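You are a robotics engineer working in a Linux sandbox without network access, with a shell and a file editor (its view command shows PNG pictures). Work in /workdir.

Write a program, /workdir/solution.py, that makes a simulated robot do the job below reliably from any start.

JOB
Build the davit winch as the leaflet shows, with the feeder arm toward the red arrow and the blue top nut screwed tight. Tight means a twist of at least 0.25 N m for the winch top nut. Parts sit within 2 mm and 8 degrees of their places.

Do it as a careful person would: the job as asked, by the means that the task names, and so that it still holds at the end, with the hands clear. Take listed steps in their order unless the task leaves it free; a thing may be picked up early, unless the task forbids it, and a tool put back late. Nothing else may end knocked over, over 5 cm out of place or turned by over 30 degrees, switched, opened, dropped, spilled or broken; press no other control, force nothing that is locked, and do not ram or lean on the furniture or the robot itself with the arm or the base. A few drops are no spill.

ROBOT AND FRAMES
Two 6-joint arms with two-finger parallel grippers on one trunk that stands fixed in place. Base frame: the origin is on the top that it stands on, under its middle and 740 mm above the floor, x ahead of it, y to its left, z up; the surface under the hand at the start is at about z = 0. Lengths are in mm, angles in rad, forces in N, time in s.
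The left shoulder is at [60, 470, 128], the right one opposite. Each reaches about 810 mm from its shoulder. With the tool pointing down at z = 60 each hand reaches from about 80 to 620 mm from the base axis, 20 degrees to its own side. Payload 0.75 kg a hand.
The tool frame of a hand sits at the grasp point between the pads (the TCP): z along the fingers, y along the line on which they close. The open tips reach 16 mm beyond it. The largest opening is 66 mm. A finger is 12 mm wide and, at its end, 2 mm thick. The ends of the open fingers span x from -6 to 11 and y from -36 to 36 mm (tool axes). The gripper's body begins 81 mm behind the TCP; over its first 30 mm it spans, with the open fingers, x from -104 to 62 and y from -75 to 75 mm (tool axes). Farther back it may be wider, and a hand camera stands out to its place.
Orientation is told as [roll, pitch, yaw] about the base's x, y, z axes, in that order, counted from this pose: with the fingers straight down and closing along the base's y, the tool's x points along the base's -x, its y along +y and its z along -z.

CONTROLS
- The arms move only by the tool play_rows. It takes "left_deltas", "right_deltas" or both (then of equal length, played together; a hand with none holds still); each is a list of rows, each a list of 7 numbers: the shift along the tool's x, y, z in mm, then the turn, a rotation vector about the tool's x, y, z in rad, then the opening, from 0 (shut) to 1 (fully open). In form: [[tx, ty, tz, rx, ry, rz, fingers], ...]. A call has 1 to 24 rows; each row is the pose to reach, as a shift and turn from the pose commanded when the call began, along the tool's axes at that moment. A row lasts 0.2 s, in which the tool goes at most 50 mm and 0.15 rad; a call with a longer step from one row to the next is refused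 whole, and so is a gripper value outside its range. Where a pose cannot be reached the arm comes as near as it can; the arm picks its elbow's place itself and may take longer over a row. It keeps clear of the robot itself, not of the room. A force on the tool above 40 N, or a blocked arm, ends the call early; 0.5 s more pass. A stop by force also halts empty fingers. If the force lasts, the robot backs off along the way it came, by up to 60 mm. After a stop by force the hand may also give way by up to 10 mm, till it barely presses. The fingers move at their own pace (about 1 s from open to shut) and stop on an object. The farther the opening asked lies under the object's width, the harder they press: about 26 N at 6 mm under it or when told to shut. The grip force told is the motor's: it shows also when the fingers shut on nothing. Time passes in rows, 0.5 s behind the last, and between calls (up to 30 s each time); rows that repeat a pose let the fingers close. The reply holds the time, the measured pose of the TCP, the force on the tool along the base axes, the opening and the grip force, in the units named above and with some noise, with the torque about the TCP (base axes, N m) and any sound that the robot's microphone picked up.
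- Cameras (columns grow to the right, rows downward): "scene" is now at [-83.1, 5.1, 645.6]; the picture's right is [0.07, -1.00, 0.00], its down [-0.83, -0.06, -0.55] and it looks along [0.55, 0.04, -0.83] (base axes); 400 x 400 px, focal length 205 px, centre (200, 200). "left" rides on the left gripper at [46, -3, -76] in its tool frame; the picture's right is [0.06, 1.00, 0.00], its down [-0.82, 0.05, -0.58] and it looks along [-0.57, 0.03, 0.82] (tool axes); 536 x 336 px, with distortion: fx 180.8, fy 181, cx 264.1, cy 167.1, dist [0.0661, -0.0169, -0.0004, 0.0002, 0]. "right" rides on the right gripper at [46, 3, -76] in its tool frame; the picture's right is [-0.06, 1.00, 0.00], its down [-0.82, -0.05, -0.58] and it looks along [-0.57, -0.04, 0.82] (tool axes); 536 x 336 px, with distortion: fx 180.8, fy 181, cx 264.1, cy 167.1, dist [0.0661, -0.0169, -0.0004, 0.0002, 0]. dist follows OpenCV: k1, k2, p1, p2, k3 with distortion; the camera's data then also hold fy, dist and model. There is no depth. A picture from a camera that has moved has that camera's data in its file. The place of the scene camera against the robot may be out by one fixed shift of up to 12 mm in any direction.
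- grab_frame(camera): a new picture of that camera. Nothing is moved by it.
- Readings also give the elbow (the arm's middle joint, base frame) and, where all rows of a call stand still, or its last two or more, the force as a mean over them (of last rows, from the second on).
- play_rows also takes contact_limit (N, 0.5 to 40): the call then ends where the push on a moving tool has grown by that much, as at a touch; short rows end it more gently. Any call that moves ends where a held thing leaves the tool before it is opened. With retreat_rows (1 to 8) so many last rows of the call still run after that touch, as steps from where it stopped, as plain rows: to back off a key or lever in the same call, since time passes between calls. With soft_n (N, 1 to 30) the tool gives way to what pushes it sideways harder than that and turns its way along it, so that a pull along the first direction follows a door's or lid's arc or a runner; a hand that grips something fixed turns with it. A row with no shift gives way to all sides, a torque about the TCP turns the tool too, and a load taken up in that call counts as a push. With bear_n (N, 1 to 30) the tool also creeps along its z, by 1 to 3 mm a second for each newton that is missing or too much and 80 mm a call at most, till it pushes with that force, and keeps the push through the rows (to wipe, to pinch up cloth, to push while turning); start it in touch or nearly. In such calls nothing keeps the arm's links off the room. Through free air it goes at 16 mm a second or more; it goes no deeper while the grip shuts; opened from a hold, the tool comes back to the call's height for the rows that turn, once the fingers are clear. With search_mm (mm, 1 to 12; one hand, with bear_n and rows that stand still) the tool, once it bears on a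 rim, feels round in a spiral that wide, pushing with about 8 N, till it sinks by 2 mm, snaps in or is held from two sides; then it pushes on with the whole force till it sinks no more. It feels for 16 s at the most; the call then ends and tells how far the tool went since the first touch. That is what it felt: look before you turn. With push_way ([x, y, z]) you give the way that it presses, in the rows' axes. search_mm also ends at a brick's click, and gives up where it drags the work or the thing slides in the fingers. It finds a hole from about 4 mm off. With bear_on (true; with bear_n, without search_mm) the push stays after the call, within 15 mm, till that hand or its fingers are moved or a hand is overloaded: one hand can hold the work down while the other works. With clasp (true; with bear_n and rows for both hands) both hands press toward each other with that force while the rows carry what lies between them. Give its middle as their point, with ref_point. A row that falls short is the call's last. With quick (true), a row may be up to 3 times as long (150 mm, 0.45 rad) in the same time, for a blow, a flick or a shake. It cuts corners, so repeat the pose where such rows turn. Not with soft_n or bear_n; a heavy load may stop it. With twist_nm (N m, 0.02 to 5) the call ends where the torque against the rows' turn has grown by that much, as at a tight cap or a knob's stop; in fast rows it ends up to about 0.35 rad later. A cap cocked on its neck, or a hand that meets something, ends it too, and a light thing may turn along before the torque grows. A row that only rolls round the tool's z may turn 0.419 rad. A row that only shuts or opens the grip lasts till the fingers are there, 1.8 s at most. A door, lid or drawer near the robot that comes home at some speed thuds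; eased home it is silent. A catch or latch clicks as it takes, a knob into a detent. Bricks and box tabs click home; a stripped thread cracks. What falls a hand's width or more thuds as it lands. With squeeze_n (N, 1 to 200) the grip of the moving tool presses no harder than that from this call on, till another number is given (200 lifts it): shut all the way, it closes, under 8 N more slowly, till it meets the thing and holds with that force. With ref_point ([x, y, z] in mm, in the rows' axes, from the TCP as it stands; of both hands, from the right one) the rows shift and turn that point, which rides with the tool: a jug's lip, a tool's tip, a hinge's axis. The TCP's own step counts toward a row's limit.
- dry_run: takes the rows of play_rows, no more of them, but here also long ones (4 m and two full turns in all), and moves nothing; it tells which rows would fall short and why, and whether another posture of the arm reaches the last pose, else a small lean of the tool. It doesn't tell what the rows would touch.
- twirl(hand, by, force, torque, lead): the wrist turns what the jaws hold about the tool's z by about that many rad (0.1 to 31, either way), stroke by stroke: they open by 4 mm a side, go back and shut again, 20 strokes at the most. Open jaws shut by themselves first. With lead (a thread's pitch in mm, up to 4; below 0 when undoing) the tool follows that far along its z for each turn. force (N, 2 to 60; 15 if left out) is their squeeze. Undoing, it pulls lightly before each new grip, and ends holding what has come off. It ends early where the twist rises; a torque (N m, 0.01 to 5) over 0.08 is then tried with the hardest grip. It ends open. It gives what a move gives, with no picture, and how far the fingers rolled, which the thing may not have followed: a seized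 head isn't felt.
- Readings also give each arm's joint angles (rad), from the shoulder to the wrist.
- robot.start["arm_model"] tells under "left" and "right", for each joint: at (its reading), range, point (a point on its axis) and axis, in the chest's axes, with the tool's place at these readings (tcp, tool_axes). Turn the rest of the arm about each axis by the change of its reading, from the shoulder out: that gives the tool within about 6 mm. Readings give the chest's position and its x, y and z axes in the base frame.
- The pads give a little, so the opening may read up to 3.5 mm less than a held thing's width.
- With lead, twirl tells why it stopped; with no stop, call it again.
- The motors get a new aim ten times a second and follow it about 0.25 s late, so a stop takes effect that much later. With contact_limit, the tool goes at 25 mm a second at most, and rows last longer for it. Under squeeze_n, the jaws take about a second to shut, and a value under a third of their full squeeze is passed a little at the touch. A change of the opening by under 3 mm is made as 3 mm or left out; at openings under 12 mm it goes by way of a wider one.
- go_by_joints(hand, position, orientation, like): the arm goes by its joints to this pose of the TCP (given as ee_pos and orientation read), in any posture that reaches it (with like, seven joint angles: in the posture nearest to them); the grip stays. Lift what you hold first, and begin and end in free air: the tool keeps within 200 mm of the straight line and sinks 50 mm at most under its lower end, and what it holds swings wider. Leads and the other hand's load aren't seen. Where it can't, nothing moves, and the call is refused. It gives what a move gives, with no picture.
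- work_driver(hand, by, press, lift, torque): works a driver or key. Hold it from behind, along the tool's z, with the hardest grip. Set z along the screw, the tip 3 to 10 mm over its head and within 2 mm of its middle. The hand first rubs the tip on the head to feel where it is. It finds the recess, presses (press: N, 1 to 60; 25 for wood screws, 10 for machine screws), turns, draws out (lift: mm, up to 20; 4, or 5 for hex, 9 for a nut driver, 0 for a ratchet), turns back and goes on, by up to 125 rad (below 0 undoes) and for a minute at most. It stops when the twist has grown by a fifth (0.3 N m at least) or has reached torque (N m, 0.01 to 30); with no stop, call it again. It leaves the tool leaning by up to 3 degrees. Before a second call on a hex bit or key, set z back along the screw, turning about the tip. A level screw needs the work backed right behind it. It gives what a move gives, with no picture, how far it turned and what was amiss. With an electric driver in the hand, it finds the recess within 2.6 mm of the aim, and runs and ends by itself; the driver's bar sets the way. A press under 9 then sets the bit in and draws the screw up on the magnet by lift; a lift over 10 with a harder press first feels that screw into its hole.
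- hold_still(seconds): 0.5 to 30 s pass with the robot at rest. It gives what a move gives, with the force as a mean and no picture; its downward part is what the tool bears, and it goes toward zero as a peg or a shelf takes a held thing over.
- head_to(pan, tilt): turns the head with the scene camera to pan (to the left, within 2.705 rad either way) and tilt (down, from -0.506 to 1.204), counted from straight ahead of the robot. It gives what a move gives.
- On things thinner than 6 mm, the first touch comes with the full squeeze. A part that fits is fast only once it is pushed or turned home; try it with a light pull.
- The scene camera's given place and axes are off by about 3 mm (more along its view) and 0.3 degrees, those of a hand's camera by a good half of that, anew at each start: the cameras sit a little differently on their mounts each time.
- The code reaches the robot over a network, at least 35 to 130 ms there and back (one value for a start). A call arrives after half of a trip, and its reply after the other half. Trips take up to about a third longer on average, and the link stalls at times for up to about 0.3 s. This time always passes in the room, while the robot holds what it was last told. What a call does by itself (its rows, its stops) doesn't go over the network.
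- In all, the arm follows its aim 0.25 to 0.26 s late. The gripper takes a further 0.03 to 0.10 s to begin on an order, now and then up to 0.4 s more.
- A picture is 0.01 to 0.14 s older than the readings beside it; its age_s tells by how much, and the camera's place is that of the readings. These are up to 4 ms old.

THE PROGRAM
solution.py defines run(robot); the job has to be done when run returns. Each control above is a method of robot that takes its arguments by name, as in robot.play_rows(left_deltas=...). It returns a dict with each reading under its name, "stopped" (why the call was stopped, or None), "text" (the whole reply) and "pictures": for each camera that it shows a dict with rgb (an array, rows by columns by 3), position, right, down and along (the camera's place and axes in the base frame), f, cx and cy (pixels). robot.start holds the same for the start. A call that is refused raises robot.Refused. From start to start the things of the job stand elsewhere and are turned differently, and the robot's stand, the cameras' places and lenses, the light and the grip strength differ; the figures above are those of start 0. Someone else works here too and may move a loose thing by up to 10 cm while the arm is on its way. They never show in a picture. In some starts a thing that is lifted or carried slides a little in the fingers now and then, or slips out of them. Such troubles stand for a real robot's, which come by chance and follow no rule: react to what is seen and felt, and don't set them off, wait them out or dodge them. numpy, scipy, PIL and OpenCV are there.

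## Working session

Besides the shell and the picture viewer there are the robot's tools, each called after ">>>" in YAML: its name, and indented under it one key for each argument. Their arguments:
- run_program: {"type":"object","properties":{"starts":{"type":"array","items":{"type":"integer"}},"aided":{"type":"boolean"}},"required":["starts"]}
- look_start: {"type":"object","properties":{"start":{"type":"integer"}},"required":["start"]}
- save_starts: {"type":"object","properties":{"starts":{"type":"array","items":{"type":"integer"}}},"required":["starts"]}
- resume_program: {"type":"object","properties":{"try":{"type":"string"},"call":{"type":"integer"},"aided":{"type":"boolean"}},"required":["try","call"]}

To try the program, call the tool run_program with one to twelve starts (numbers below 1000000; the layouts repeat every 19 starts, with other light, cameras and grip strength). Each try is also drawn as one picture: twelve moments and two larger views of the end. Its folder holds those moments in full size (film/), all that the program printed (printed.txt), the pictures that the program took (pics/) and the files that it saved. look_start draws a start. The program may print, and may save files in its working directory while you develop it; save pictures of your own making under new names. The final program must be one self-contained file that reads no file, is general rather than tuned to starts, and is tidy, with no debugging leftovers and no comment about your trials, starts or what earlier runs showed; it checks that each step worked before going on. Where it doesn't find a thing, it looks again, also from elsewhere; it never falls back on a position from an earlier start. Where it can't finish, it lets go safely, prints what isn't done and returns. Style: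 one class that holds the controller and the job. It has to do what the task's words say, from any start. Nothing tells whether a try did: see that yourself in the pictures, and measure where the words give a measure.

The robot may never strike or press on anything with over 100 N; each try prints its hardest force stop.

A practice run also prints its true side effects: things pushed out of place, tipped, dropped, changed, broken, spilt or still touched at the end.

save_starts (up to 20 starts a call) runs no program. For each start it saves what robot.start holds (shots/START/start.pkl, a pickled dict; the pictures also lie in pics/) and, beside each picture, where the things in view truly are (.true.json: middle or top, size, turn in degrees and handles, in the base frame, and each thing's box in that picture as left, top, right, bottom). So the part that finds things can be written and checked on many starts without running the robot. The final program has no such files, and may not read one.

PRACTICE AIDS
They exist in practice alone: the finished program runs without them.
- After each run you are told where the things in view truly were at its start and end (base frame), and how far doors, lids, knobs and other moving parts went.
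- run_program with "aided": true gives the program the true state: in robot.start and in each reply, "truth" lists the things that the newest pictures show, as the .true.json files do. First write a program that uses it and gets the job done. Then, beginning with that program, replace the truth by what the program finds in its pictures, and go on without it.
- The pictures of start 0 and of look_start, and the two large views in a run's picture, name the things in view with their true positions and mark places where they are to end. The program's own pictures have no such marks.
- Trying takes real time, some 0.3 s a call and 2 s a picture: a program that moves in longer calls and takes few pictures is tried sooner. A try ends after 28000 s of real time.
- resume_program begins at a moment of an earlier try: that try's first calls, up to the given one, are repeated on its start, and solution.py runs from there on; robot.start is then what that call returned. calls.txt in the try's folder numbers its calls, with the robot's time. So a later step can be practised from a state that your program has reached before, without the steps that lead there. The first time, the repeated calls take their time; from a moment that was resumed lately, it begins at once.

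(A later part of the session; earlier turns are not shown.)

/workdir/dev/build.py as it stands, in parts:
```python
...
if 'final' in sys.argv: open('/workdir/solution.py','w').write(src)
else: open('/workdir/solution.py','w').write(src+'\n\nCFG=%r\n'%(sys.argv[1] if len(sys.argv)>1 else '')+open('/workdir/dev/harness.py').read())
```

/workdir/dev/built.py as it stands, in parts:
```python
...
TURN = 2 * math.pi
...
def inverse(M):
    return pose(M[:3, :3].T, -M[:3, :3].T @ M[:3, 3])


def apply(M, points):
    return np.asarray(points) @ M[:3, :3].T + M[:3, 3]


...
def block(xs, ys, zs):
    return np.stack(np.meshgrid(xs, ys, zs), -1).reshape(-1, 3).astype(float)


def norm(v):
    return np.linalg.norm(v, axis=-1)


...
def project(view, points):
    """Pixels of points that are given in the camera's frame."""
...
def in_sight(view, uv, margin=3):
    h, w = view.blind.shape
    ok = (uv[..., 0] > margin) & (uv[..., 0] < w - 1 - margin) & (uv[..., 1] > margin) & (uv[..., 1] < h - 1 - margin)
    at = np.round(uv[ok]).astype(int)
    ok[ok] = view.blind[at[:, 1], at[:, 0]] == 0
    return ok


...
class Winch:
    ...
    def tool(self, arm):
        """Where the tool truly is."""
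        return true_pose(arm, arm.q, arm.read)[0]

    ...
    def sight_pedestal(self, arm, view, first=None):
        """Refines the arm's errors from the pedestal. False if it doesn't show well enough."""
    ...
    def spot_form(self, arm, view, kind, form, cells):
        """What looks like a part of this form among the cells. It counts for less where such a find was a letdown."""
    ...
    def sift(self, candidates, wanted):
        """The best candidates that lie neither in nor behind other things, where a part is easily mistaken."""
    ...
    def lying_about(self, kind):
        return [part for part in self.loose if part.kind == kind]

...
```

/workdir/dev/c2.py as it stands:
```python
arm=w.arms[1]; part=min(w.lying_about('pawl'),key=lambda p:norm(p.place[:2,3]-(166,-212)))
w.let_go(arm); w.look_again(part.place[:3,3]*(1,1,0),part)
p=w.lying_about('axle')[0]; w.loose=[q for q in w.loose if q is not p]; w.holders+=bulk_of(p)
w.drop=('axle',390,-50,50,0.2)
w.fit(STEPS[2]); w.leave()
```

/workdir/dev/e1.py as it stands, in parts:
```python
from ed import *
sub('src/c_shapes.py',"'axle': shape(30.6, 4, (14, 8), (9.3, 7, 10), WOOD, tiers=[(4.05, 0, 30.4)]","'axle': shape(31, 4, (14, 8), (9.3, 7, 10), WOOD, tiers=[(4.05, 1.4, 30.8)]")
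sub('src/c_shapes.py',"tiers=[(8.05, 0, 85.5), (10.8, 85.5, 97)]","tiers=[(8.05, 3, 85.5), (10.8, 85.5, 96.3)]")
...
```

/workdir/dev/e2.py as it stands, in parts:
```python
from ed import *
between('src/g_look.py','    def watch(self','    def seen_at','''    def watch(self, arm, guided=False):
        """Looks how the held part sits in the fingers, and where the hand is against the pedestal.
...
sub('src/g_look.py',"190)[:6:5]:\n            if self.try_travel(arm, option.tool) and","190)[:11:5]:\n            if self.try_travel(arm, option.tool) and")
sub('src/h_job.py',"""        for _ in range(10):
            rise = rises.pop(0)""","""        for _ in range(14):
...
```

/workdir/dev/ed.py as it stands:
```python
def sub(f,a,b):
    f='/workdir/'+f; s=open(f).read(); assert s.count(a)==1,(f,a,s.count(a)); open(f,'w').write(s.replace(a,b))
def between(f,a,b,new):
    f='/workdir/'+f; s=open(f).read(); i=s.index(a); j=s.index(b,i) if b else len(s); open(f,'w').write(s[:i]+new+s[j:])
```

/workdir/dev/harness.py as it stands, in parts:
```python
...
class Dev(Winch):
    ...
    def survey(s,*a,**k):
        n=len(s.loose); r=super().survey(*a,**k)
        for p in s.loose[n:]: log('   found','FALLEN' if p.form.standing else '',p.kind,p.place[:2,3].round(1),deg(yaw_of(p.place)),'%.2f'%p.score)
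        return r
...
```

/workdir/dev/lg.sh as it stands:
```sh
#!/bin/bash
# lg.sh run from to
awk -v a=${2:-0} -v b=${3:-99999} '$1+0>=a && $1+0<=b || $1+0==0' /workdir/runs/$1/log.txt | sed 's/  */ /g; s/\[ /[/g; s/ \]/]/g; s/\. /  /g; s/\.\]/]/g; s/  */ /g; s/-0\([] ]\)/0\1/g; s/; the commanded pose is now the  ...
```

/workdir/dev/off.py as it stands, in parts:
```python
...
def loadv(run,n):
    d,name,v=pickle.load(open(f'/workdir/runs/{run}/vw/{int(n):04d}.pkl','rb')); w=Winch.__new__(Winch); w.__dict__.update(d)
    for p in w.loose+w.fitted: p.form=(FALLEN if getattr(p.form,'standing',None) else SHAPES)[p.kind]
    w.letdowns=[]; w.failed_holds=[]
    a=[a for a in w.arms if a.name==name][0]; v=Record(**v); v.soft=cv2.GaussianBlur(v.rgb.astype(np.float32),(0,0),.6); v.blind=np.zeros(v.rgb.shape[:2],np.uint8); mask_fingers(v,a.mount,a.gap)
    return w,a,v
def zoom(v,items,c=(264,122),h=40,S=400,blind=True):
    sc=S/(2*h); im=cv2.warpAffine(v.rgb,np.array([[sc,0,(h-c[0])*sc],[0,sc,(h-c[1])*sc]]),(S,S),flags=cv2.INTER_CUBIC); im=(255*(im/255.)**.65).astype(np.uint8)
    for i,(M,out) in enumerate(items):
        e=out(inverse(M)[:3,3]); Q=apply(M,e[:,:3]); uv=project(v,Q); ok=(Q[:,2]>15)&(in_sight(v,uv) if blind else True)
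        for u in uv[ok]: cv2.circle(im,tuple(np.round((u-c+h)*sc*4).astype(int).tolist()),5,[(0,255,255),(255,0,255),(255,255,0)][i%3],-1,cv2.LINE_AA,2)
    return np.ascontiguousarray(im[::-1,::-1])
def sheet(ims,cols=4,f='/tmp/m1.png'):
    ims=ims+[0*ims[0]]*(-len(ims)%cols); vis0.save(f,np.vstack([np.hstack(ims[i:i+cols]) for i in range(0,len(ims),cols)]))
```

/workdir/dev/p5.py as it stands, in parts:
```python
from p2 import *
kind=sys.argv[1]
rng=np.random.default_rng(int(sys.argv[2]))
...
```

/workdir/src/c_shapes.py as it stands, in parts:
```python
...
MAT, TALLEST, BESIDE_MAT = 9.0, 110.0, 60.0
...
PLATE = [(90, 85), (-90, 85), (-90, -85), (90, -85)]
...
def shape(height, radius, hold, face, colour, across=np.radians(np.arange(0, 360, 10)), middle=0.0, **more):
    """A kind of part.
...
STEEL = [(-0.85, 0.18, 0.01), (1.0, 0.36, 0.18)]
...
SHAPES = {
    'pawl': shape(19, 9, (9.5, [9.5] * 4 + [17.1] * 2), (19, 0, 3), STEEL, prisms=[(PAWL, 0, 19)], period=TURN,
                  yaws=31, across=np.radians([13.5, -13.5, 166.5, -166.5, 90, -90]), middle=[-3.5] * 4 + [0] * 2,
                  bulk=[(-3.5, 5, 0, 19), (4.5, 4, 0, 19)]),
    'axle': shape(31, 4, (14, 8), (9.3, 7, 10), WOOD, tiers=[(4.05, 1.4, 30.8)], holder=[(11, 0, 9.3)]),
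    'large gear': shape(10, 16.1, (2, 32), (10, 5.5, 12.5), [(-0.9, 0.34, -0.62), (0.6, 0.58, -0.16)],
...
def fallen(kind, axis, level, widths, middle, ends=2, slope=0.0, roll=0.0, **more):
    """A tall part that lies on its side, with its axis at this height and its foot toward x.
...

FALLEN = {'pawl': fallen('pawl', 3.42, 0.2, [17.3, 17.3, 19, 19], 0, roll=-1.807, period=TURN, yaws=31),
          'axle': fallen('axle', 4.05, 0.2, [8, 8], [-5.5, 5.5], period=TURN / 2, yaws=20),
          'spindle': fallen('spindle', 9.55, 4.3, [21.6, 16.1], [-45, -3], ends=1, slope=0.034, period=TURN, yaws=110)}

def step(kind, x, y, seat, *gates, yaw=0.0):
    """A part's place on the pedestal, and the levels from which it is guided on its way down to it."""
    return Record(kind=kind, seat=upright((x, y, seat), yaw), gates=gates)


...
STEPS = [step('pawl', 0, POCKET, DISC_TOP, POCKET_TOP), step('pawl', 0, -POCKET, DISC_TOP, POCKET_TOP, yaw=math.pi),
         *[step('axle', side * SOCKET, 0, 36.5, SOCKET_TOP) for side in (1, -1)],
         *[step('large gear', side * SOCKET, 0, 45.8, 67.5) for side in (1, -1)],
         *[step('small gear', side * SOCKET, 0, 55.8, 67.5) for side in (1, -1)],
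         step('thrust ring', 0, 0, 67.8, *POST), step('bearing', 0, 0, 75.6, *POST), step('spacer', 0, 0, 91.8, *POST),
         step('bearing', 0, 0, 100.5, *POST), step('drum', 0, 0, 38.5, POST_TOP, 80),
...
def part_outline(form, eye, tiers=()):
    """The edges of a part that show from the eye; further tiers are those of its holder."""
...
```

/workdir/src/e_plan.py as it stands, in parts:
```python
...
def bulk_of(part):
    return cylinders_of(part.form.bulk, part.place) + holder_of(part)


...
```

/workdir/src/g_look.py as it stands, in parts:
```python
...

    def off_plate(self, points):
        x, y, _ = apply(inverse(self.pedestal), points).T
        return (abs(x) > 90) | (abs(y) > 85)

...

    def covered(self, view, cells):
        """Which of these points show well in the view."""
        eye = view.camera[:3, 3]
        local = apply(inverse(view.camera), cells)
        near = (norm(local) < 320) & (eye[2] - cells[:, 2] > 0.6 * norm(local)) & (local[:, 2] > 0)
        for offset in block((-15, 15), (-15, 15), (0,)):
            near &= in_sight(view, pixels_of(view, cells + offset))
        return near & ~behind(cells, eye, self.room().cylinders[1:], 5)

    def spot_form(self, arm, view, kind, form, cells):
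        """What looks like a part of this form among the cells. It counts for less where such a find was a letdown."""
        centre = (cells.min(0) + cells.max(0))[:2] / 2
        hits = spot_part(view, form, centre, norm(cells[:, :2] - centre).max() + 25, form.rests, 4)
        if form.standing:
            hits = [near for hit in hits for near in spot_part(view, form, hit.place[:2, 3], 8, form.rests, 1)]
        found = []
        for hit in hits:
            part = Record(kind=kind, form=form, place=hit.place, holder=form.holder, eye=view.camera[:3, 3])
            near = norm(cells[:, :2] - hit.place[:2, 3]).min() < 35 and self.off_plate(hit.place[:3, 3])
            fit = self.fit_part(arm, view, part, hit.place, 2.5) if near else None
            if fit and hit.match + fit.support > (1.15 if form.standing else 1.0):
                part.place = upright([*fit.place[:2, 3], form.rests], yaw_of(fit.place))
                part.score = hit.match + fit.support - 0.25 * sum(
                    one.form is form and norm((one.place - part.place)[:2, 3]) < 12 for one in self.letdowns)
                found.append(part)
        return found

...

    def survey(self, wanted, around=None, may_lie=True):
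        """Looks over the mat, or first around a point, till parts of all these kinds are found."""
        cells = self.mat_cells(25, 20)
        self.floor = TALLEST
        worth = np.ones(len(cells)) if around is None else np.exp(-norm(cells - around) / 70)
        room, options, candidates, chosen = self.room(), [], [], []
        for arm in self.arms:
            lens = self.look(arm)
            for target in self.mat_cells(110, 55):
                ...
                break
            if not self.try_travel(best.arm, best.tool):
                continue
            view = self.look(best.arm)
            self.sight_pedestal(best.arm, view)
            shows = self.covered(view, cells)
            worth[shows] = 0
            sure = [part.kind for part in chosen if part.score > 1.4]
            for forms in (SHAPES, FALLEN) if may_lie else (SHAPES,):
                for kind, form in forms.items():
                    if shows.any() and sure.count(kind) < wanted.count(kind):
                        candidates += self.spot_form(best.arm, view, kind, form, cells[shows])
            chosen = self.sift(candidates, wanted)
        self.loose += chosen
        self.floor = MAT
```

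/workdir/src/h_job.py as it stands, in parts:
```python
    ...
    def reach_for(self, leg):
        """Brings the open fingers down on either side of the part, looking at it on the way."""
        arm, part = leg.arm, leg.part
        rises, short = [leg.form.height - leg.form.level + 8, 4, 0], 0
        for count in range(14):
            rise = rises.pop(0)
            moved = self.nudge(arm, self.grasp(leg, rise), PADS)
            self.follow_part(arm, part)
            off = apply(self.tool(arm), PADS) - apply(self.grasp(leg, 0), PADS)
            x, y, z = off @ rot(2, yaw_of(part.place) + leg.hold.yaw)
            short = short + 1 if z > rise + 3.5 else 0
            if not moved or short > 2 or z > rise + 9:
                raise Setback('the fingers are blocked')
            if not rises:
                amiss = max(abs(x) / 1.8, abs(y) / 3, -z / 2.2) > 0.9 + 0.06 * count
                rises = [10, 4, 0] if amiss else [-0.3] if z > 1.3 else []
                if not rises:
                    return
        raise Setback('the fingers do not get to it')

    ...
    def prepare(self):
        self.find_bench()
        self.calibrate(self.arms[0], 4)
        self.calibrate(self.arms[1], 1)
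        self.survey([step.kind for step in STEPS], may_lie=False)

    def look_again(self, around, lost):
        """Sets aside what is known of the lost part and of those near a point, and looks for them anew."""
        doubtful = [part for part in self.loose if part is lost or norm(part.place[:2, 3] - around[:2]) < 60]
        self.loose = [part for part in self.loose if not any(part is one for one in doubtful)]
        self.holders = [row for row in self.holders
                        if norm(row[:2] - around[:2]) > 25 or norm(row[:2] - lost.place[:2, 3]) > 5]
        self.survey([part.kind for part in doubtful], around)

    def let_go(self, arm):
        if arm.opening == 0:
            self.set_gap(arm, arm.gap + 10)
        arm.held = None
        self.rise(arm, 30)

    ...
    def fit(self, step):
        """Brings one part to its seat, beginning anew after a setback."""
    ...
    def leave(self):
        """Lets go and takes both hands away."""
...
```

```bash
cd /workdir; W=170 dev/lg.sh 027_start38 54 | grep -v "nudge\|travel" | head -130
```

```text
 54 117 gap 0 -> 0.0 23.4
 54 117 SETBACK axle test drop
 54 117 SNAP r0054
 55 118 gap 10.0 -> 10.0 0.1
 56 120 straight z 109.1 miss [-0.4 0.8 -2.1] [0.2 0.1 -0.1] F [1.2, -0.9, -6.8]
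 60 124 left ped none 1.00
 62 130 left ped 0.88/65 odd 1.0 d [-0.8 -0.2 0.5]
 62 130 found FALLEN axle [407.1 -40.6] 28.2 1.30
 62 130 RECOVERED False
 62 130 PLAN axle FALLEN rights=False right cost 13.2 link 232 tilt 10.0 yaw 28.2 73.2 from [407 -41] to [173 -144 9] 4.6s
 65 147 part 0.86/48 odd 1.2 at [406.4 -40.6] 28.3 moved [-0.8 0] arm [0 0 0] | ped 0.80/67 odd 1.8 d [-0.2 -0.1 -1.6]
 67 150 part 0.68/38 odd 0.6 at [406.3 -40.6] 28.7 moved [-0.1 0] arm [0.2 0 0.2] | ped none 0.88
 69 152 part 0.80/45 odd 0.8 at [406.3 -40.6] 28.9 moved [0 0] arm [-0.1 0.1 0] | ped none 0.84
 71 153 part 0.66/37 odd 0.6 at [406.3 -40.6] 28.8 moved [0 0] arm [0.1 -0.1 0] | ped none 0.89
 72 155 gap 0 -> 6.4 33.0
 73 157 straight z 41.9 miss [0 -0.1 0.6] [-0.2 0.1 -0.2] F [0.6, 0.9, -6.6]
 74 157 watch ['0.67/14', '0.76/16', '0.85/17'] dgrip [0.4 0 0.2] [0 0.2 -0.1] off [166 -195.1 15.4] [-0.3 0.3 -44.4] | ped none 0.88
 76 160 watch ['1.00/21', '1.00/20'] dgrip [0 0 0] [0 0 0] off [-0.3 0 24.6] [0.1 -0.2 0] | ped none 0.71
 78 162 watch ['0.71/15', '0.71/15'] dgrip [0 0 0] [0 0 0] off [-0.8 0.5 5] [0.2 -0.2 0.1] | ped none 0.67
 78 162 lower 15.0 -> 14.0 [-0.8 0.5] [0.2 -0.2 0.1] F [1 1 5]
 80 164 watch ['0.81/17'] dgrip [0 0 0] [0 0 0] off [-0.3 -0.1 0.3] [-0.1 0.1 0] | ped none 0.67
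 80 164 lower 7.0 -> 9.3 [-0.3 -0.1] [-0.1 0.1 0] F [-2 -4 10]
 82 166 gap 20.4 -> 20.4 0.0
 83 168 straight z 52.6 miss [-0.5 -0.3 0] [0.1 0 0] F [-0.7, 0.6, -7.3]
 83 168 PLAN axle FALLEN rights=True left cost 8.2 link 29 tilt 44.0 yaw -106.8 -74.5 from [173 -144] to [378 98 36] 0.7s
 86 178 part 0.70/39 odd 1.7 at [172.6 -144] 73.1 moved [-0.2 0.2] arm [0.1 0 0.5] | ped none 0.00
 87 180 straight z 42.0 miss [0.3 0.2 0.6] [-0.1 -0.1 0.2] F [0.9, -2.8, 4.5]
 88 180 part 0.71/40 odd 1.1 at [172.6 -144.4] 73.4 moved [0 -0.5] arm [0 0.1 -0.1] | ped none 0.00
 90 182 part 0.88/42 odd 1.2 at [172.6 -144.8] 73.3 moved [0.1 -0.4] arm [-0.1 0.1 -0.1] | ped none 0.00
 92 183 part 0.98/46 odd 0.8 at [172.6 -144.9] 73.3 moved [0 -0.1] arm [0 0.1 0] | ped none 0.00
 94 185 part 0.85/40 odd 0.9 at [172.6 -145.2] 73.3 moved [0 -0.3] arm [0 0 0.2] | ped none 0.00
 96 186 part 0.87/41 odd 1.1 at [172.5 -145.5] 73.4 moved [0 -0.3] arm [0 0 0.1] | ped none 0.00
 98 188 part 0.81/38 odd 0.7 at [172.5 -145.6] 73.4 moved [0 -0.1] arm [0 0.1 -0.1] | ped none 0.00
 100 189 part 0.83/40 odd 1.3 at [172.4 -145.9] 73.3 moved [-0.1 -0.3] arm [0.2 0 0.1] | ped none 0.00
 102 191 part 0.82/40 odd 1.4 at [172.4 -146.3] 73.4 moved [-0.1 -0.4] arm [0.1 0.1 0.1] | ped none 0.00
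 104 192 part 0.66/33 odd 0.9 at [172.3 -146.5] 73.4 moved [-0.1 -0.2] arm [0.1 0.1 0.1] | ped none 0.00
 106 194 part 0.66/33 odd 0.8 at [172.3 -146.7] 73.5 moved [0 -0.2] arm [0.1 0 0.1] | ped none 0.00
 108 195 part 0.82/41 odd 0.4 at [172.3 -146.8] 73.5 moved [0 -0.1] arm [0 0 0.1] | ped none 0.00
 110 197 part 0.68/34 odd 0.9 at [172.3 -146.6] 73.4 moved [0.1 0.2] arm [-0.1 0 -0.1] | ped none 0.00
 112 198 part 0.67/33 odd 1.3 at [172.5 -145.7] 74.4 moved [0.2 0.8] arm [0.1 0.3 0.1] | ped none 0.00
 114 200 part 0.90/43 odd 1.3 at [172.4 -146.3] 74.7 moved [-0.1 -0.6] arm [0 0.1 0.2] | ped none 0.00
 114 200 SETBACK axle the fingers do not get to it
 114 200 SNAP r0114
 115 202 straight z 58.3 miss [-2.2 -0.2 -2.8] [0.1 -0.3 -0.6] F [-0.2, -1.0, -6.8]
 119 207 left ped none 1.00
 121 213 left ped none 0.00
 121 213 found spacer [120.6 -140.4] -0.0 1.76
 121 213 found bearing [173.5 -86.8] -0.0 1.60
 121 213 found small gear [206.3 -167.5] 12.6 1.49
 121 213 found FALLEN axle [171.9 -145] 73.0 1.36
 121 213 RECOVERED False
 121 213 PLAN axle FALLEN rights=True left cost 14.2 link 28 tilt 44.0 yaw -107.0 -74.5 from [172 -145] to [378 98 36] 2.9s
 123 222 part 0.71/40 odd 2.2 at [172.7 -144.1] 73.6 moved [0.9 0.9] arm [0 0 0.6] | ped none 0.00
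 124 224 straight z 42.0 miss [-0.3 -0.1 -0.3] [-0.1 0.1 -0.3] F [0.6, -2.5, 4.9]
 125 224 part 0.70/39 odd 1.3 at [172.6 -144.6] 73.8 moved [-0.2 -0.4] arm [0.1 0.2 -0.3] | ped none 0.00
 127 225 part 0.78/40 odd 1.0 at [172.5 -144.7] 73.9 moved [0 -0.1] arm [0 0.2 -0.4] | ped none 0.00
 129 227 part 0.90/45 odd 1.2 at [172.6 -145] 73.8 moved [0 -0.4] arm [-0.1 0.1 0.1] | ped none 0.00
 131 228 part 0.80/40 odd 1.3 at [172.5 -145.5] 73.8 moved [-0.1 -0.4] arm [0 0 0.3] | ped none 0.00
 133 229 part 0.74/37 odd 1.2 at [172.4 -145.8] 73.9 moved [-0.1 -0.3] arm [0.2 0 0.2] | ped none 0.00
 135 231 part 0.82/42 odd 0.9 at [172.4 -145.9] 73.7 moved [0.1 -0.1] arm [-0.1 0 0] | ped none 0.00
 137 232 part 0.71/37 odd 1.4 at [172.4 -146.4] 73.9 moved [-0.1 -0.4] arm [0.1 0.1 0.1] | ped none 0.00
 139 234 part 0.67/35 odd 1.1 at [172.3 -146.6] 73.9 moved [-0.1 -0.2] arm [0.2 0 0.2] | ped none 0.00
 141 235 part 0.71/37 odd 1.0 at [172.2 -146.8] 73.9 moved [-0.1 -0.2] arm [0.1 0 0.1] | ped none 0.00
 143 237 part 0.66/35 odd 0.7 at [172.3 -146.9] 73.8 moved [0 -0.1] arm [-0.1 0 0.2] | ped none 0.00
 145 238 part 0.65/35 odd 0.9 at [172.2 -147.1] 73.8 moved [-0.1 -0.2] arm [0.1 0 0.1] | ped none 0.00
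 147 240 part 0.78/42 odd 1.2 at [172.1 -147.4] 73.8 moved [0 -0.3] arm [0 0 0.1] | ped none 0.00
 149 242 part 0.69/38 odd 1.4 at [172.1 -147.8] 73.9 moved [-0.1 -0.4] arm [0 0.1 0] | ped none 0.00
 151 243 part 0.68/38 odd 1.0 at [172.1 -148] 73.9 moved [0 -0.2] arm [0 0.1 0.1] | ped none 0.00
 151 243 SETBACK axle the fingers do not get to it
 151 243 SNAP r0151
 152 245 straight z 59.3 miss [-0.5 0.7 -2.8] [0.4 -0.1 -0.4] F [0.9, -3.3, -6.8]
 156 250 left ped none 1.00
 158 258 left ped none 0.00
 160 264 left ped none 0.00
 162 271 left ped none 0.00
 164 276 left ped 0.87/207 odd 2.1 d [-0.3 -1.9 0.3]
 167 286 right ped none 0.00
 169 293 right ped 0.92/76 odd 2.1 d [-1.2 -0.5 -0.7]
 171 301 right ped 0.89/127 odd 1.4 d [0.6 -0.7 -0.3]
 173 307 right ped 0.97/38 odd 1.1 d [-0.5 -0.1 -0.7]
 175 312 right ped 0.89/72 odd 0.6 d [-0.4 -0.1 0.1]
 178 321 right ped 0.84/58 odd 1.0 d [0.6 -0.5 0.2]
 180 327 right ped 1.00/30 odd 0.7 d [-0.1 -0.3 -0.5]
 182 332 right ped 0.92/165 odd 1.0 d [0.1 0 -0.6]
 185 340 left ped 0.85/193 odd 1.3 d [-0.3 -0.1 -0.6]
 187 346 left ped none 1.00
 189 350 left ped none 1.00
 191 355 left ped none 0.00
 193 360 left ped 1.00/30 odd 0.9 d [-0.6 -0.2 -0.1]
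 193 360 found spacer [120.5 -140.5] -0.0 1.77
 193 360 found small gear [206.3 -168] 13.0 1.47
 193 360 found FALLEN axle [372.7 304.5] 42.8 1.22
 193 360 RECOVERED False
 197 368 left ped 0.84/194 odd 0.8 d [0.1 0.1 -0.2]
 199 373 left ped 0.88/137 odd 1.4 d [0 0.4 -0.7]
 201 380 left ped none 0.00
 201 380 TRACE File "solution.py", line 1226, in use
 self.park(other)
 ~~~~~~~~~^^^^^^^
 File "solution.py", line 1220, in park
 ~~~~~~~~~~~^^^^^^^^^^^^^^^^^^^^^^^^^^^^^^^^^^^^^^^^^^^^^^^^^^^^^^^^^^^^^^^^^^^^^^^^^^^^^^^^
 if not self.follow(arm, [q - joint_errors(arm, q - arm.errors[:6]) @ arm.errors for q in path[1:]]):
 ~~~~~~~~~~~^^^^^^^^^^^^^^^^^^^^^^^^^^^^^^^^^^^^^^^^^^^^^^^^^^^^^^^^^^^^^^^^^^^^^^^^^^^^^^^^^
 File "solution.py", line 1970, in follow
 q0,c0,l0=arm.q,joints_for(arm,arm.command),arm.lags.copy(); r=super().follow(arm,path,pace,learn,**k)
 ~~~~~~~~~~~~~~^^^^^^^^^^^^^^^^^^^^^^^^^
 File "solution.py", line 1140, in follow
 done = self.play(arm, rows + rows[-1:], **options)
 File "solution.py", line 1109, in play
 self.reply = self.robot.play_rows(**{arm.name + '_deltas': rows}, **options)
 ~~~~~~~~~~~~~~~~~~~~^^^^^^^^^^^^^^^^^^^^^^^^^^^^^^^^^^^^^^^^^^^
 File "solution.py", line 1893, in f
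 if s.n>OPT.get('calls',1600): raise RuntimeError('call budget')
 ^^^^^^^^^^^^^^^^^^^^^^^^^^^^^^^^^
RuntimeError: call budget

 201 380 FAIL RuntimeError('call budget')
 201 380 END wall 1247
```

```bash
cd /workdir; W=170 dev/lg.sh 027_start38 86 114 | grep "nudge"; cd dev; cat > z20.py <<'E'
from off import *
ims=[]
for n in (86,88,92,100,108,112,149,151):
    w,a,v=loadv('027_start38',n); p=w.lying_about('axle')[0]
    ims.append(zoom(v,[(inverse(v.camera)@p.place,lambda eye:part_outline(p.form,eye))],c=(264,115),h=50,S=380))
    print(n,a.q.round(2),w.tool(a)[:3,3])
sheet(ims,4)
E
python3 z20.py
```

```text
 87 180 nudge z 31.7 miss [0.4 0.2 0.6] [-0.1 -0.1 0.2]
 89 182 nudge z 19.8 miss [-0.1 0.7 -1] [0.3 0 -0.3]
 91 183 nudge z 15.8 miss [0.3 0.6 1.3] [0.2 0.1 0]
 93 185 nudge z 15.5 miss [0.3 0.6 1.6] [0.2 0.1 0]
 95 186 nudge z 15.5 miss [0.5 0.6 1.8] [0.2 0.1 0.1]
 97 188 nudge z 15.5 miss [0.4 0.1 1.6] [-0.3 0.3 0]
 99 189 nudge z 15.5 miss [0.9 -0.5 1.6] [-0.4 0.1 0.1]
 101 191 nudge z 15.5 miss [1.3 -0.7 1.7] [-0.6 0.1 0.2]
 103 192 nudge z 15.5 miss [1.4 -0.4 1.8] [-0.6 0.2 0.2]
 105 194 nudge z 15.5 miss [1.5 -0.2 1.9] [-0.6 0.3 0.4]
 107 195 nudge z 15.5 miss [2.9 -1.1 2] [-0.3 0 1.4]
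 109 197 nudge z 15.5 miss [2 -0.8 2.3] [-0.5 0 1.1]
 111 198 nudge z 15.5 miss [1 -1 1.8] [-0.7 0.1 0.3]
 113 200 nudge z 15.5 miss [1.1 -1.6 1.8] [-0.6 0.3 -0.3]
86 [-1.24  0.61  1.38 -0.75  0.64  1.09] [ 175.69 -133.73   74.55]
88 [-1.24  0.66  1.41 -0.84  0.59  1.19] [ 175.36 -132.69   42.58]
92 [-1.24  0.69  1.41 -0.87  0.58  1.23] [ 175.39 -133.16   27.54]
100 [-1.24  0.69  1.41 -0.89  0.57  1.25] [ 175.84 -134.88   27.83]
108 [-1.24  0.69  1.41 -0.87  0.55  1.21] [ 177.47 -136.33   28.28]
112 [-1.24  0.69  1.41 -0.9   0.56  1.25] [ 175.78 -136.34   27.97]
149 [-1.24  0.71  1.39 -0.88  0.58  1.23] [ 175.16 -138.21   29.21]
151 [-1.24  0.71  1.38 -0.87  0.58  1.22] [ 175.29 -138.38   29.21]
```

View /tmp/m1.png

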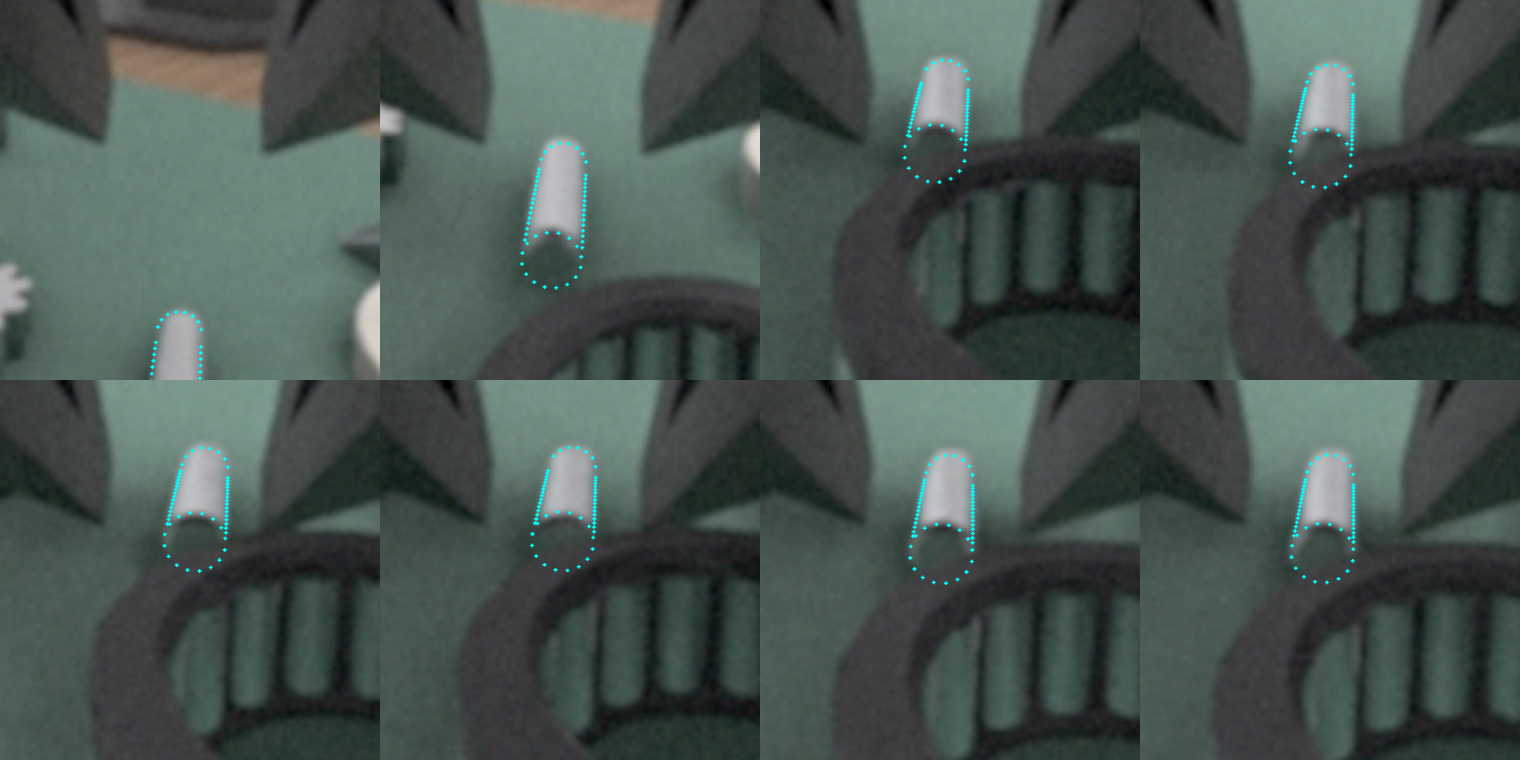

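```bash
cd /workdir/dev; python3 - <<'E'
from ed import *
sub('src/h_job.py',"[-0.3] if z > 1.3 else []","[-0.3] if z > 0.7 + 0.3 * count else []")
between('src/g_look.py',"    def off_plate(","    def covered(",'''    def on_mat(self, points):
        """Which points lie on the mat, beside the pedestal's plate."""
        on_plate = (abs(apply(inverse(self.pedestal), points)[..., :2]) < PLATE[0]).all(-1)
        return (abs(apply(inverse(self.mat.place), points)[..., :2]) < self.mat.half).all(-1) & ~on_plate

    def mat_cells(self, step, margin):
        xs, ys = [np.linspace(-half, half, round(2 * half / step) + 1) for half in self.mat.half - margin]
        cells = apply(self.mat.place, block(xs, ys, (0,)))
        return cells[self.on_mat(cells)]

''')
sub('src/g_look.py',"self.off_plate(hit.place[:3, 3])","self.on_mat(hit.place[:3, 3])")
E
python3 build.py "draw=0,resume='021_start38/st/r0034.pkl',code='c2.py',calls=170"; timeout 100 python3 p5.py axle 2 1
```

```text
(array([407., -38.]), np.float64(39.0), 23) (np.float64(25.42308505086211), 'axle') link 21 t 7 RELAY axle:r10/10.3 UP axle:l50/5.3
```

>>> resume_program:
  try: "021_start38"
  call: 34

```text
start 38: the program ran to its end; ended at 434 s after 137 calls; force stops 0; side effects: none; picture: runs/028_start38/film.png
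truly, at the start (base frame, mm): gear axle middle [339.0, -120.0, 25.0], turned 45.0 degrees; large winch gear middle [297.0, -163.0, 14.0], turned 45.0 degrees; small winch gear middle [251.0, -209.0, 14.0], turned 45.0 degrees; gear axle middle [297.0, -78.0, 25.0], turned 45.0 degrees; large winch gear middle [255.0, -120.0, 14.0], turned 45.0 degrees; thrust ring middle [233.0, -28.0, 13.0], turned 45.0 degrees; roller bearing middle [177.0, -85.0, 17.0], turned 45.0 degrees; bearing spacer middle [124.0, -138.0, 14.0], turned 45.0 degrees; roller bearing middle [124.0, -32.0, 17.0], turned 45.0 degrees; winch drum middle [453.0, 240.0, 49.0], turned 45.0 degrees; black tailing jaw middle [544.0, 106.0, 16.0], turned 45.0 degrees; grey tailing jaw middle [619.0, 180.0, 16.0], turned 45.0 degrees; line feeder arm middle [590.0, 300.0, 30.0], turned 45.0 degrees; winch spindle middle [182.0, 30.0, 58.0], turned 45.0 degrees; winch top nut middle [679.0, 240.0, 16.0], turned 45.0 degrees; winch leaflet middle [197.0, 266.0, 133.0], turned 43.0 degrees
truly, at the end (base frame, mm): gear axle middle [394.0, -47.0, 25.0], turned 65.0 degrees; large winch gear middle [297.0, -163.0, 14.0], turned 45.0 degrees; small winch gear middle [251.0, -209.0, 14.0], turned 45.0 degrees; winch pawl middle [209.0, -251.0, 19.0], turned 45.0 degrees; gear axle middle [297.0, -78.0, 25.0], turned 45.0 degrees; large winch gear middle [255.0, -120.0, 14.0], turned 45.0 degrees; small winch gear middle [209.0, -166.0, 14.0], turned 45.0 degrees; winch pawl middle [115.0, -176.0, 13.0], turned -68.0 degrees; thrust ring middle [233.0, -28.0, 13.0], turned 45.0 degrees; roller bearing middle [177.0, -85.0, 17.0], turned 45.0 degrees; bearing spacer middle [124.0, -138.0, 14.0], turned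 45.0 degrees; roller bearing middle [124.0, -32.0, 17.0], turned 45.0 degrees; winch drum middle [453.0, 240.0, 49.0], turned 45.0 degrees; black tailing jaw middle [544.0, 106.0, 16.0], turned 45.0 degrees; grey tailing jaw middle [619.0, 180.0, 16.0], turned 45.0 degrees; line feeder arm middle [590.0, 300.0, 30.0], turned 45.0 degrees
truly, parts that move: blue mailer front wall turns from 90 (shut) to 0 (open) degrees: 0 at the start, 0 to 0 on the way, 0 at the end
axle: test drop
171 433.9 FAIL RuntimeError('call budget')
171 433.9 END wall 1020
```

```bash
cd /workdir; W=170 dev/lg.sh 028_start38 54 | grep -v "nudge\|travel\| part " | head -90
```

```text
 55 119 gap 0 -> 6.4 32.9
 56 121 straight z 79.1 miss [-0.3 0 -1] [0.2 0 0.1] F [0.4, -0.8, -7.2]
 57 121 watch ['0.43/10', '0.65/15', '0.65/15'] dgrip [-0.3 0.1 0.1] [0 -0.1 0] off [181.2 -131.2 13.6] [0.2 0.1 65.1] | ped none 0.00
 59 126 gap 31.4 -> 31.4 0.1
 60 128 gap 0 -> 0.0 23.2
 60 128 SETBACK axle test drop
 60 128 SNAP r0060
 61 129 gap 10.0 -> 10.0 0.1
 62 131 straight z 108.7 miss [-0.3 0.3 -1.3] [0.1 -0.1 0] F [-0.1, -0.7, -8.2]
 66 135 left ped none 1.00
 68 141 left ped 0.87/67 odd 1.1 d [-0.7 -0.5 0.4]
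 70 148 left ped 0.87/134 odd 1.2 d [-0.2 0.1 -0.5]
 72 157 left ped 0.86/214 odd 0.8 d [-0.4 -0.6 0.1]
 74 162 left ped none 0.00
 76 169 left ped 0.81/196 odd 1.1 d [-0.3 0 -0.6]
 79 179 right ped 0.88/72 odd 1.3 d [-0.9 -0.5 -0.3]
 81 186 right ped 0.84/183 odd 1.1 d [-0.4 0 -0.6]
 83 191 right ped none 0.00
 86 201 left ped none 0.00
 88 206 left ped none 1.00
 91 214 right ped none 1.00
 93 220 right ped 0.98/46 odd 1.0 d [-0.2 -0.2 -0.7]
 96 228 left ped 0.97/30 odd 0.7 d [-0.4 -0.2 -0.1]
 98 232 left ped none 1.00
 100 237 left ped none 0.00
 102 242 left ped none 0.00
 104 245 left ped none 0.00
 104 245 RECOVERED False
 108 253 left ped none 1.00
 110 260 left ped 0.86/131 odd 0.6 d [0.1 0 -0.2]
 112 265 left ped none 0.00
 114 271 left ped 0.85/214 odd 0.4 d [-0.1 -0.3 0]
 116 275 left ped 0.81/200 odd 0.7 d [0.1 0.3 -0.3]
 118 281 left ped none 0.00
 120 288 left ped none 0.00
 122 294 left ped 0.88/63 odd 0.5 d [-0.3 -0.1 0.3]
 125 306 right ped 0.92/72 odd 0.8 d [-0.5 -0.3 0.1]
 127 311 right ped 0.90/84 odd 1.9 d [-1.1 -0.3 -0.3]
 129 316 right ped 0.80/171 odd 0.6 d [-0.1 0.1 -0.2]
 131 320 right ped none 0.00
 134 329 left ped none 0.00
 136 334 left ped none 1.00
 138 338 left ped none 0.00
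 141 345 right ped 0.96/44 odd 0.8 d [0 -0.3 -0.5]
 144 352 left ped none 1.00
 146 355 left ped none 0.93
 148 360 left ped none 0.00
 152 368 left ped none 1.00
 154 375 left ped 0.88/136 odd 0.6 d [0 0 -0.2]
 156 381 left ped none 0.00
 158 388 left ped 0.84/212 odd 0.3 d [-0.1 0 0]
 160 393 left ped 0.82/200 odd 0.5 d [0.1 0.1 -0.1]
 162 399 left ped none 0.00
 164 406 left ped none 0.00
 166 413 left ped 0.83/62 odd 0.6 d [-0.2 0.1 0.3]
 169 426 right ped 0.86/71 odd 0.3 d [-0.1 -0.1 -0.1]
 171 434 right ped none 1.00
 171 434 TRACE ); r=super().survey(*a,**k)
 ~~~~~~~~~~~~~~^^^^^^^^
 File "solution.py", line 1482, in survey
 ~~~~~~~~~~~~~~~^^^^^^^^^^^^^^^^^^^^^
 ~~~~~~~~~~~^^^^^^^^^^^
 if not self.follow(arm, [q - joint_errors(arm, q - arm.errors[:6]) @ arm.errors for q in path[1:]]):
 ~~~~~~~~~~~^^^^^^^^^^^^^^^^^^^^^^^^^^^^^^^^^^^^^^^^^^^^^^^^^^^^^^^^^^^^^^^^^^^^^^^^^^^^^^^^^
 File "solution.py", line 1971, in follow
 q0,c0,l0=arm.q,joints_for(arm,arm.command),arm.lags.copy(); r=super().follow(arm,path,pace,learn,**k)
 ~~~~~~~~~~~~~~^^^^^^^^^^^^^^^^^^^^^^^^^
 File "solution.py", line 1140, in follow
 done = self.play(arm, rows + rows[-1:], **options)
 File "solution.py", line 1109, in play
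 self.reply = self.robot.play_rows(**{arm.name + '_deltas': rows}, **options)
 ~~~~~~~~~~~~~~~~~~~~^^^^^^^^^^^^^^^^^^^^^^^^^^^^^^^^^^^^^^^^^^^
 File "solution.py", line 1894, in f
 if s.n>OPT.get('calls',1600): raise RuntimeError('call budget')
 ^^^^^^^^^^^^^^^^^^^^^^^^^^^^^^^^^
RuntimeError: call budget

 171 434 FAIL RuntimeError('call budget')
 171 434 END wall 1020
```

```bash
cd /workdir/dev; cat > z21.py <<'E'
from off import *
import os
ns=sorted(int(f[:4]) for f in os.listdir('/workdir/runs/028_start38/vw'))
f=shape(31,4,(14,8),(30.8,0,3),STEEL,tiers=[(4.05,1.4,30.8)])
ims=[]
for n in ns:
    if not 62<n<105: continue
    w,a,v=loadv('028_start38',n); w.floor=TALLEST
    w.sight_pedestal(a,v); cells=w.mat_cells(25,20); sh=w.covered(v,cells)
    if not sh.any(): continue
    c=w.spot_form(a,v,'axle',f,cells[sh])
    print(n,norm(cells[sh][:,:2]-(390,-50)).min().round(),[(p.place[:2,3].round(),round(p.score,2)) for p in c],[p.place[:2,3].round() for p in w.sift(c,['axle'])])
    P=apply(inverse(v.camera),np.array([[390,-50,30.]]))
    if P[0,2]>20 and norm(P[0])<330 and in_sight(v,project(v,P),12)[0]: ims.append(zoom(v,[],c=project(v,P)[0],h=22,S=300))
sheet(ims[:8],4)
E
python3 z21.py
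```

```text
63 34.0 [(array([392., -48.]), np.float64(1.45))] [array([392., -48.])]
66 12.0 [(array([391., -48.]), np.float64(1.43)), (array([294., -80.]), np.float64(1.28))] [array([391., -48.])]
68 12.0 [(array([ 209., -153.]), np.float64(1.32)), (array([391., -48.]), np.float64(1.63)), (array([293., -80.]), np.float64(1.39))] [array([391., -48.])]
70 36.0 [] []
72 97.0 [] []
74 176.0 [] []
76 192.0 [] []
79 165.0 [] []
81 12.0 [(array([390., -49.]), np.float64(1.7)), (array([293., -81.]), np.float64(1.42))] [array([390., -49.])]
83 167.0 [(array([ 199., -260.]), np.float64(1.19))] []
86 34.0 [] []
88 133.0 [] []
91 93.0 [(array([ 235., -207.]), np.float64(1.02))] [array([ 235., -207.])]
93 166.0 [] []
96 133.0 [] []
98 157.0 [] []
100 264.0 [] []
102 287.0 [] []
104 257.0 [] []
```

View /tmp/m1.png

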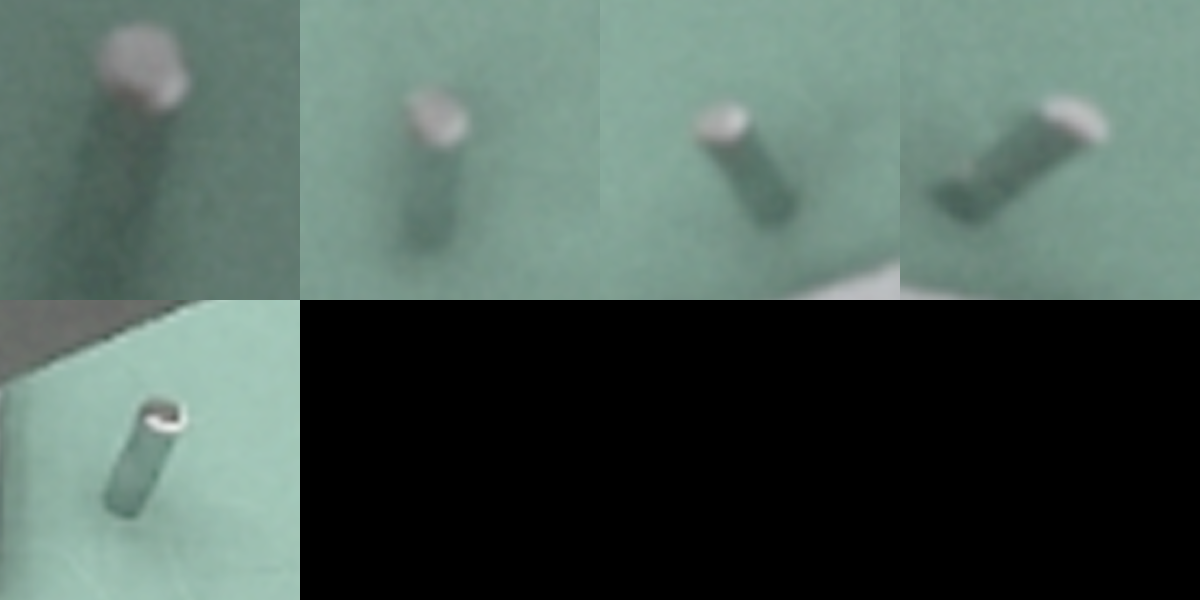

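```bash
cd /workdir; grep -H "SETBACK" runs/01[5-9]_*/log.txt runs/02[01]_*/log.txt | sed 's/runs.//; s/.log.txt//; s/  */ /g' | cut -c1-120
```

```text
019_start1: 222 404 SETBACK large gear it is not where it was
019_start1: 704 982 SETBACK top nut the fingers do not get to it
019_start14: 439 641 SETBACK drum no free way
019_start2: 451 702 SETBACK drum it is not where it was
019_start2: 548 805 SETBACK grey jaw it slipped out of the fingers
019_start3: 468 672 SETBACK drum it is not where it was
019_start3: 608 818 SETBACK feeder arm the fingers do not get to it
019_start6: 38 112 SETBACK pawl the part is not where it was
019_start6: 54 135 SETBACK pawl no free way
019_start6: 75 158 SETBACK pawl no free way
019_start6: 98 181 SETBACK pawl no free way
019_start6: 119 204 SETBACK pawl no free way
019_start6: 140 226 SETBACK pawl no free way
019_start6: 161 248 SETBACK pawl no free way
020_start13: 82 176 SETBACK pawl the part is not where it was
020_start16: 289 430 SETBACK small gear the part is not where it was
020_start20: 292 417 SETBACK thrust ring it is not where it was
020_start20: 545 716 SETBACK grey jaw it slipped out of the fingers
020_start7: 325 496 SETBACK bearing the part is not where it was
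020_start9: 97 197 SETBACK pawl out of reach
021_start21: 233 342 SETBACK small gear the part is not where it was
021_start23: 360 513 SETBACK bearing it is not where it was
021_start23: 372 539 SETBACK bearing it is not where it was
021_start23: 384 564 SETBACK bearing it is not where it was
021_start23: 396 590 SETBACK bearing it is not where it was
021_start23: 408 616 SETBACK bearing it is not where it was
021_start24: 197 310 SETBACK large gear the arm was stopped on its way
021_start24: 310 464 SETBACK thrust ring it is not where it was
021_start24: 487 704 SETBACK drum the arm was stopped on its way
021_start26: 66 138 SETBACK pawl the part is not where it was
021_start27: 268 414 SETBACK small gear it is not where it was
021_start30: 179 296 SETBACK large gear it is not where it was
021_start38: 34 82 SETBACK pawl the part is not where it was
021_start44: 398 592 SETBACK spacer it is not where it was
021_start44: 682 934 SETBACK top nut the fingers do not get to it
```

```bash
cd /workdir/dev; python3 - <<'E'
from ed import *
between('src/c_shapes.py',"FALLEN = {","def step(",'''# The forms that parts may take once they are dropped or knocked over.
STRAYS = [('pawl', fallen('pawl', 3.42, 0.2, [17.3, 17.3, 19, 19], 0, roll=-1.807, period=TURN, yaws=31)),
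          ('axle', fallen('axle', 4.05, 0.2, [8, 8], [-5.5, 5.5], period=TURN / 2, yaws=20)),
          ('axle', shape(31, 4, (14, 8), (30.8, 0, 3), STEEL, tiers=SHAPES['axle'].tiers)),
          ('spindle', fallen('spindle', 9.55, 4.3, [21.6, 16.1], [-45, -3], 1, slope=0.034, period=TURN, yaws=110))]


''')
sub('src/g_look.py',"""            for forms in (SHAPES, FALLEN) if may_lie else (SHAPES,):
                for kind, form in forms.items():
                    if shows.any() and sure.count(kind) < wanted.count(kind):
                        candidates += self.spot_form(best.arm, view, kind, form, cells[shows])
""","""            for kind, form in [*SHAPES.items(), *strays]:
                if shows.any() and sure.count(kind) < wanted.count(kind):
                    candidates += self.spot_form(best.arm, view, kind, form, cells[shows])
""")
sub('src/g_look.py',"def survey(self, wanted, around=None, may_lie=True):","def survey(self, wanted, around=None, strays=STRAYS):")
sub('src/h_job.py',"may_lie=False","strays=()")
sub('dev/harness.py',"P=None\n","P=None\nFALLEN={k:f for k,f in STRAYS if f.standing}\n")
sub('dev/off.py',"IDX=","FALLEN={k:f for k,f in STRAYS if f.standing}\nIDX=")
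sub('dev/p5.py',"kind=sys.argv[1]","from off import FALLEN\nkind=sys.argv[1]")
E
cat > c2.py <<'E'
arm=w.arms[1]; part=min(w.lying_about('pawl'),key=lambda p:norm(p.place[:2,3]-(166,-212)))
w.let_go(arm); w.look_again(part.place[:3,3]*(1,1,0),part)
p=w.lying_about('axle')[0]; w.loose=[q for q in w.loose if q is not p]; w.holders+=bulk_of(p)
w.drop=('axle',390,-50,50,0.45)
w.fit(STEPS[2]); w.leave()
E
python3 build.py "draw=0,resume='021_start38/st/r0034.pkl',code='c2.py',calls=170"; timeout 100 python3 p5.py axle 2 1
```

```text
(array([407., -38.]), np.float64(39.0), 23) (np.float64(25.42308505086211), 'axle') link 21 t 7 RELAY axle:r10/10.3 UP axle:l50/5.3
```

>>> resume_program:
  try: "021_start38"
  call: 34

```text
start 38: the program ran to its end; ended at 258 s after 104 calls; force stops 0; side effects: none; picture: runs/029_start38/film.png
truly, at the start (base frame, mm): gear axle middle [339.0, -120.0, 25.0], turned 45.0 degrees; large winch gear middle [297.0, -163.0, 14.0], turned 45.0 degrees; small winch gear middle [251.0, -209.0, 14.0], turned 45.0 degrees; gear axle middle [297.0, -78.0, 25.0], turned 45.0 degrees; large winch gear middle [255.0, -120.0, 14.0], turned 45.0 degrees; thrust ring middle [233.0, -28.0, 13.0], turned 45.0 degrees; roller bearing middle [177.0, -85.0, 17.0], turned 45.0 degrees; bearing spacer middle [124.0, -138.0, 14.0], turned 45.0 degrees; roller bearing middle [124.0, -32.0, 17.0], turned 45.0 degrees; winch drum middle [453.0, 240.0, 49.0], turned 45.0 degrees; black tailing jaw middle [544.0, 106.0, 16.0], turned 45.0 degrees; grey tailing jaw middle [619.0, 180.0, 16.0], turned 45.0 degrees; line feeder arm middle [590.0, 300.0, 30.0], turned 45.0 degrees; winch spindle middle [182.0, 30.0, 58.0], turned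 45.0 degrees; winch top nut middle [679.0, 240.0, 16.0], turned 45.0 degrees; winch leaflet middle [197.0, 266.0, 133.0], turned 43.0 degrees
truly, at the end (base frame, mm): gear axle middle [383.0, 100.0, 53.0], turned 82.0 degrees; large winch gear middle [297.0, -163.0, 14.0], turned 45.0 degrees; large winch gear middle [255.0, -120.0, 14.0], turned 45.0 degrees; thrust ring middle [233.0, -28.0, 13.0], turned 45.0 degrees; roller bearing middle [177.0, -85.0, 17.0], turned 45.0 degrees; bearing spacer middle [124.0, -138.0, 14.0], turned 45.0 degrees; roller bearing middle [124.0, -32.0, 17.0], turned 45.0 degrees; winch drum middle [453.0, 240.0, 49.0], turned 45.0 degrees; black tailing jaw middle [544.0, 106.0, 16.0], turned 45.0 degrees; grey tailing jaw middle [619.0, 180.0, 16.0], turned 45.0 degrees; line feeder arm middle [590.0, 300.0, 30.0], turned 45.0 degrees; winch spindle middle [182.0, 30.0, 58.0], turned 45.0 degrees; winch top nut middle [679.0, 240.0, 16.0], turned 45.0 degrees; winch leaflet middle [197.0, 266.0, 133.0], turned 43.0 degrees
axle: test drop
axle: it is not where it was
138 257.8 END wall 593
```

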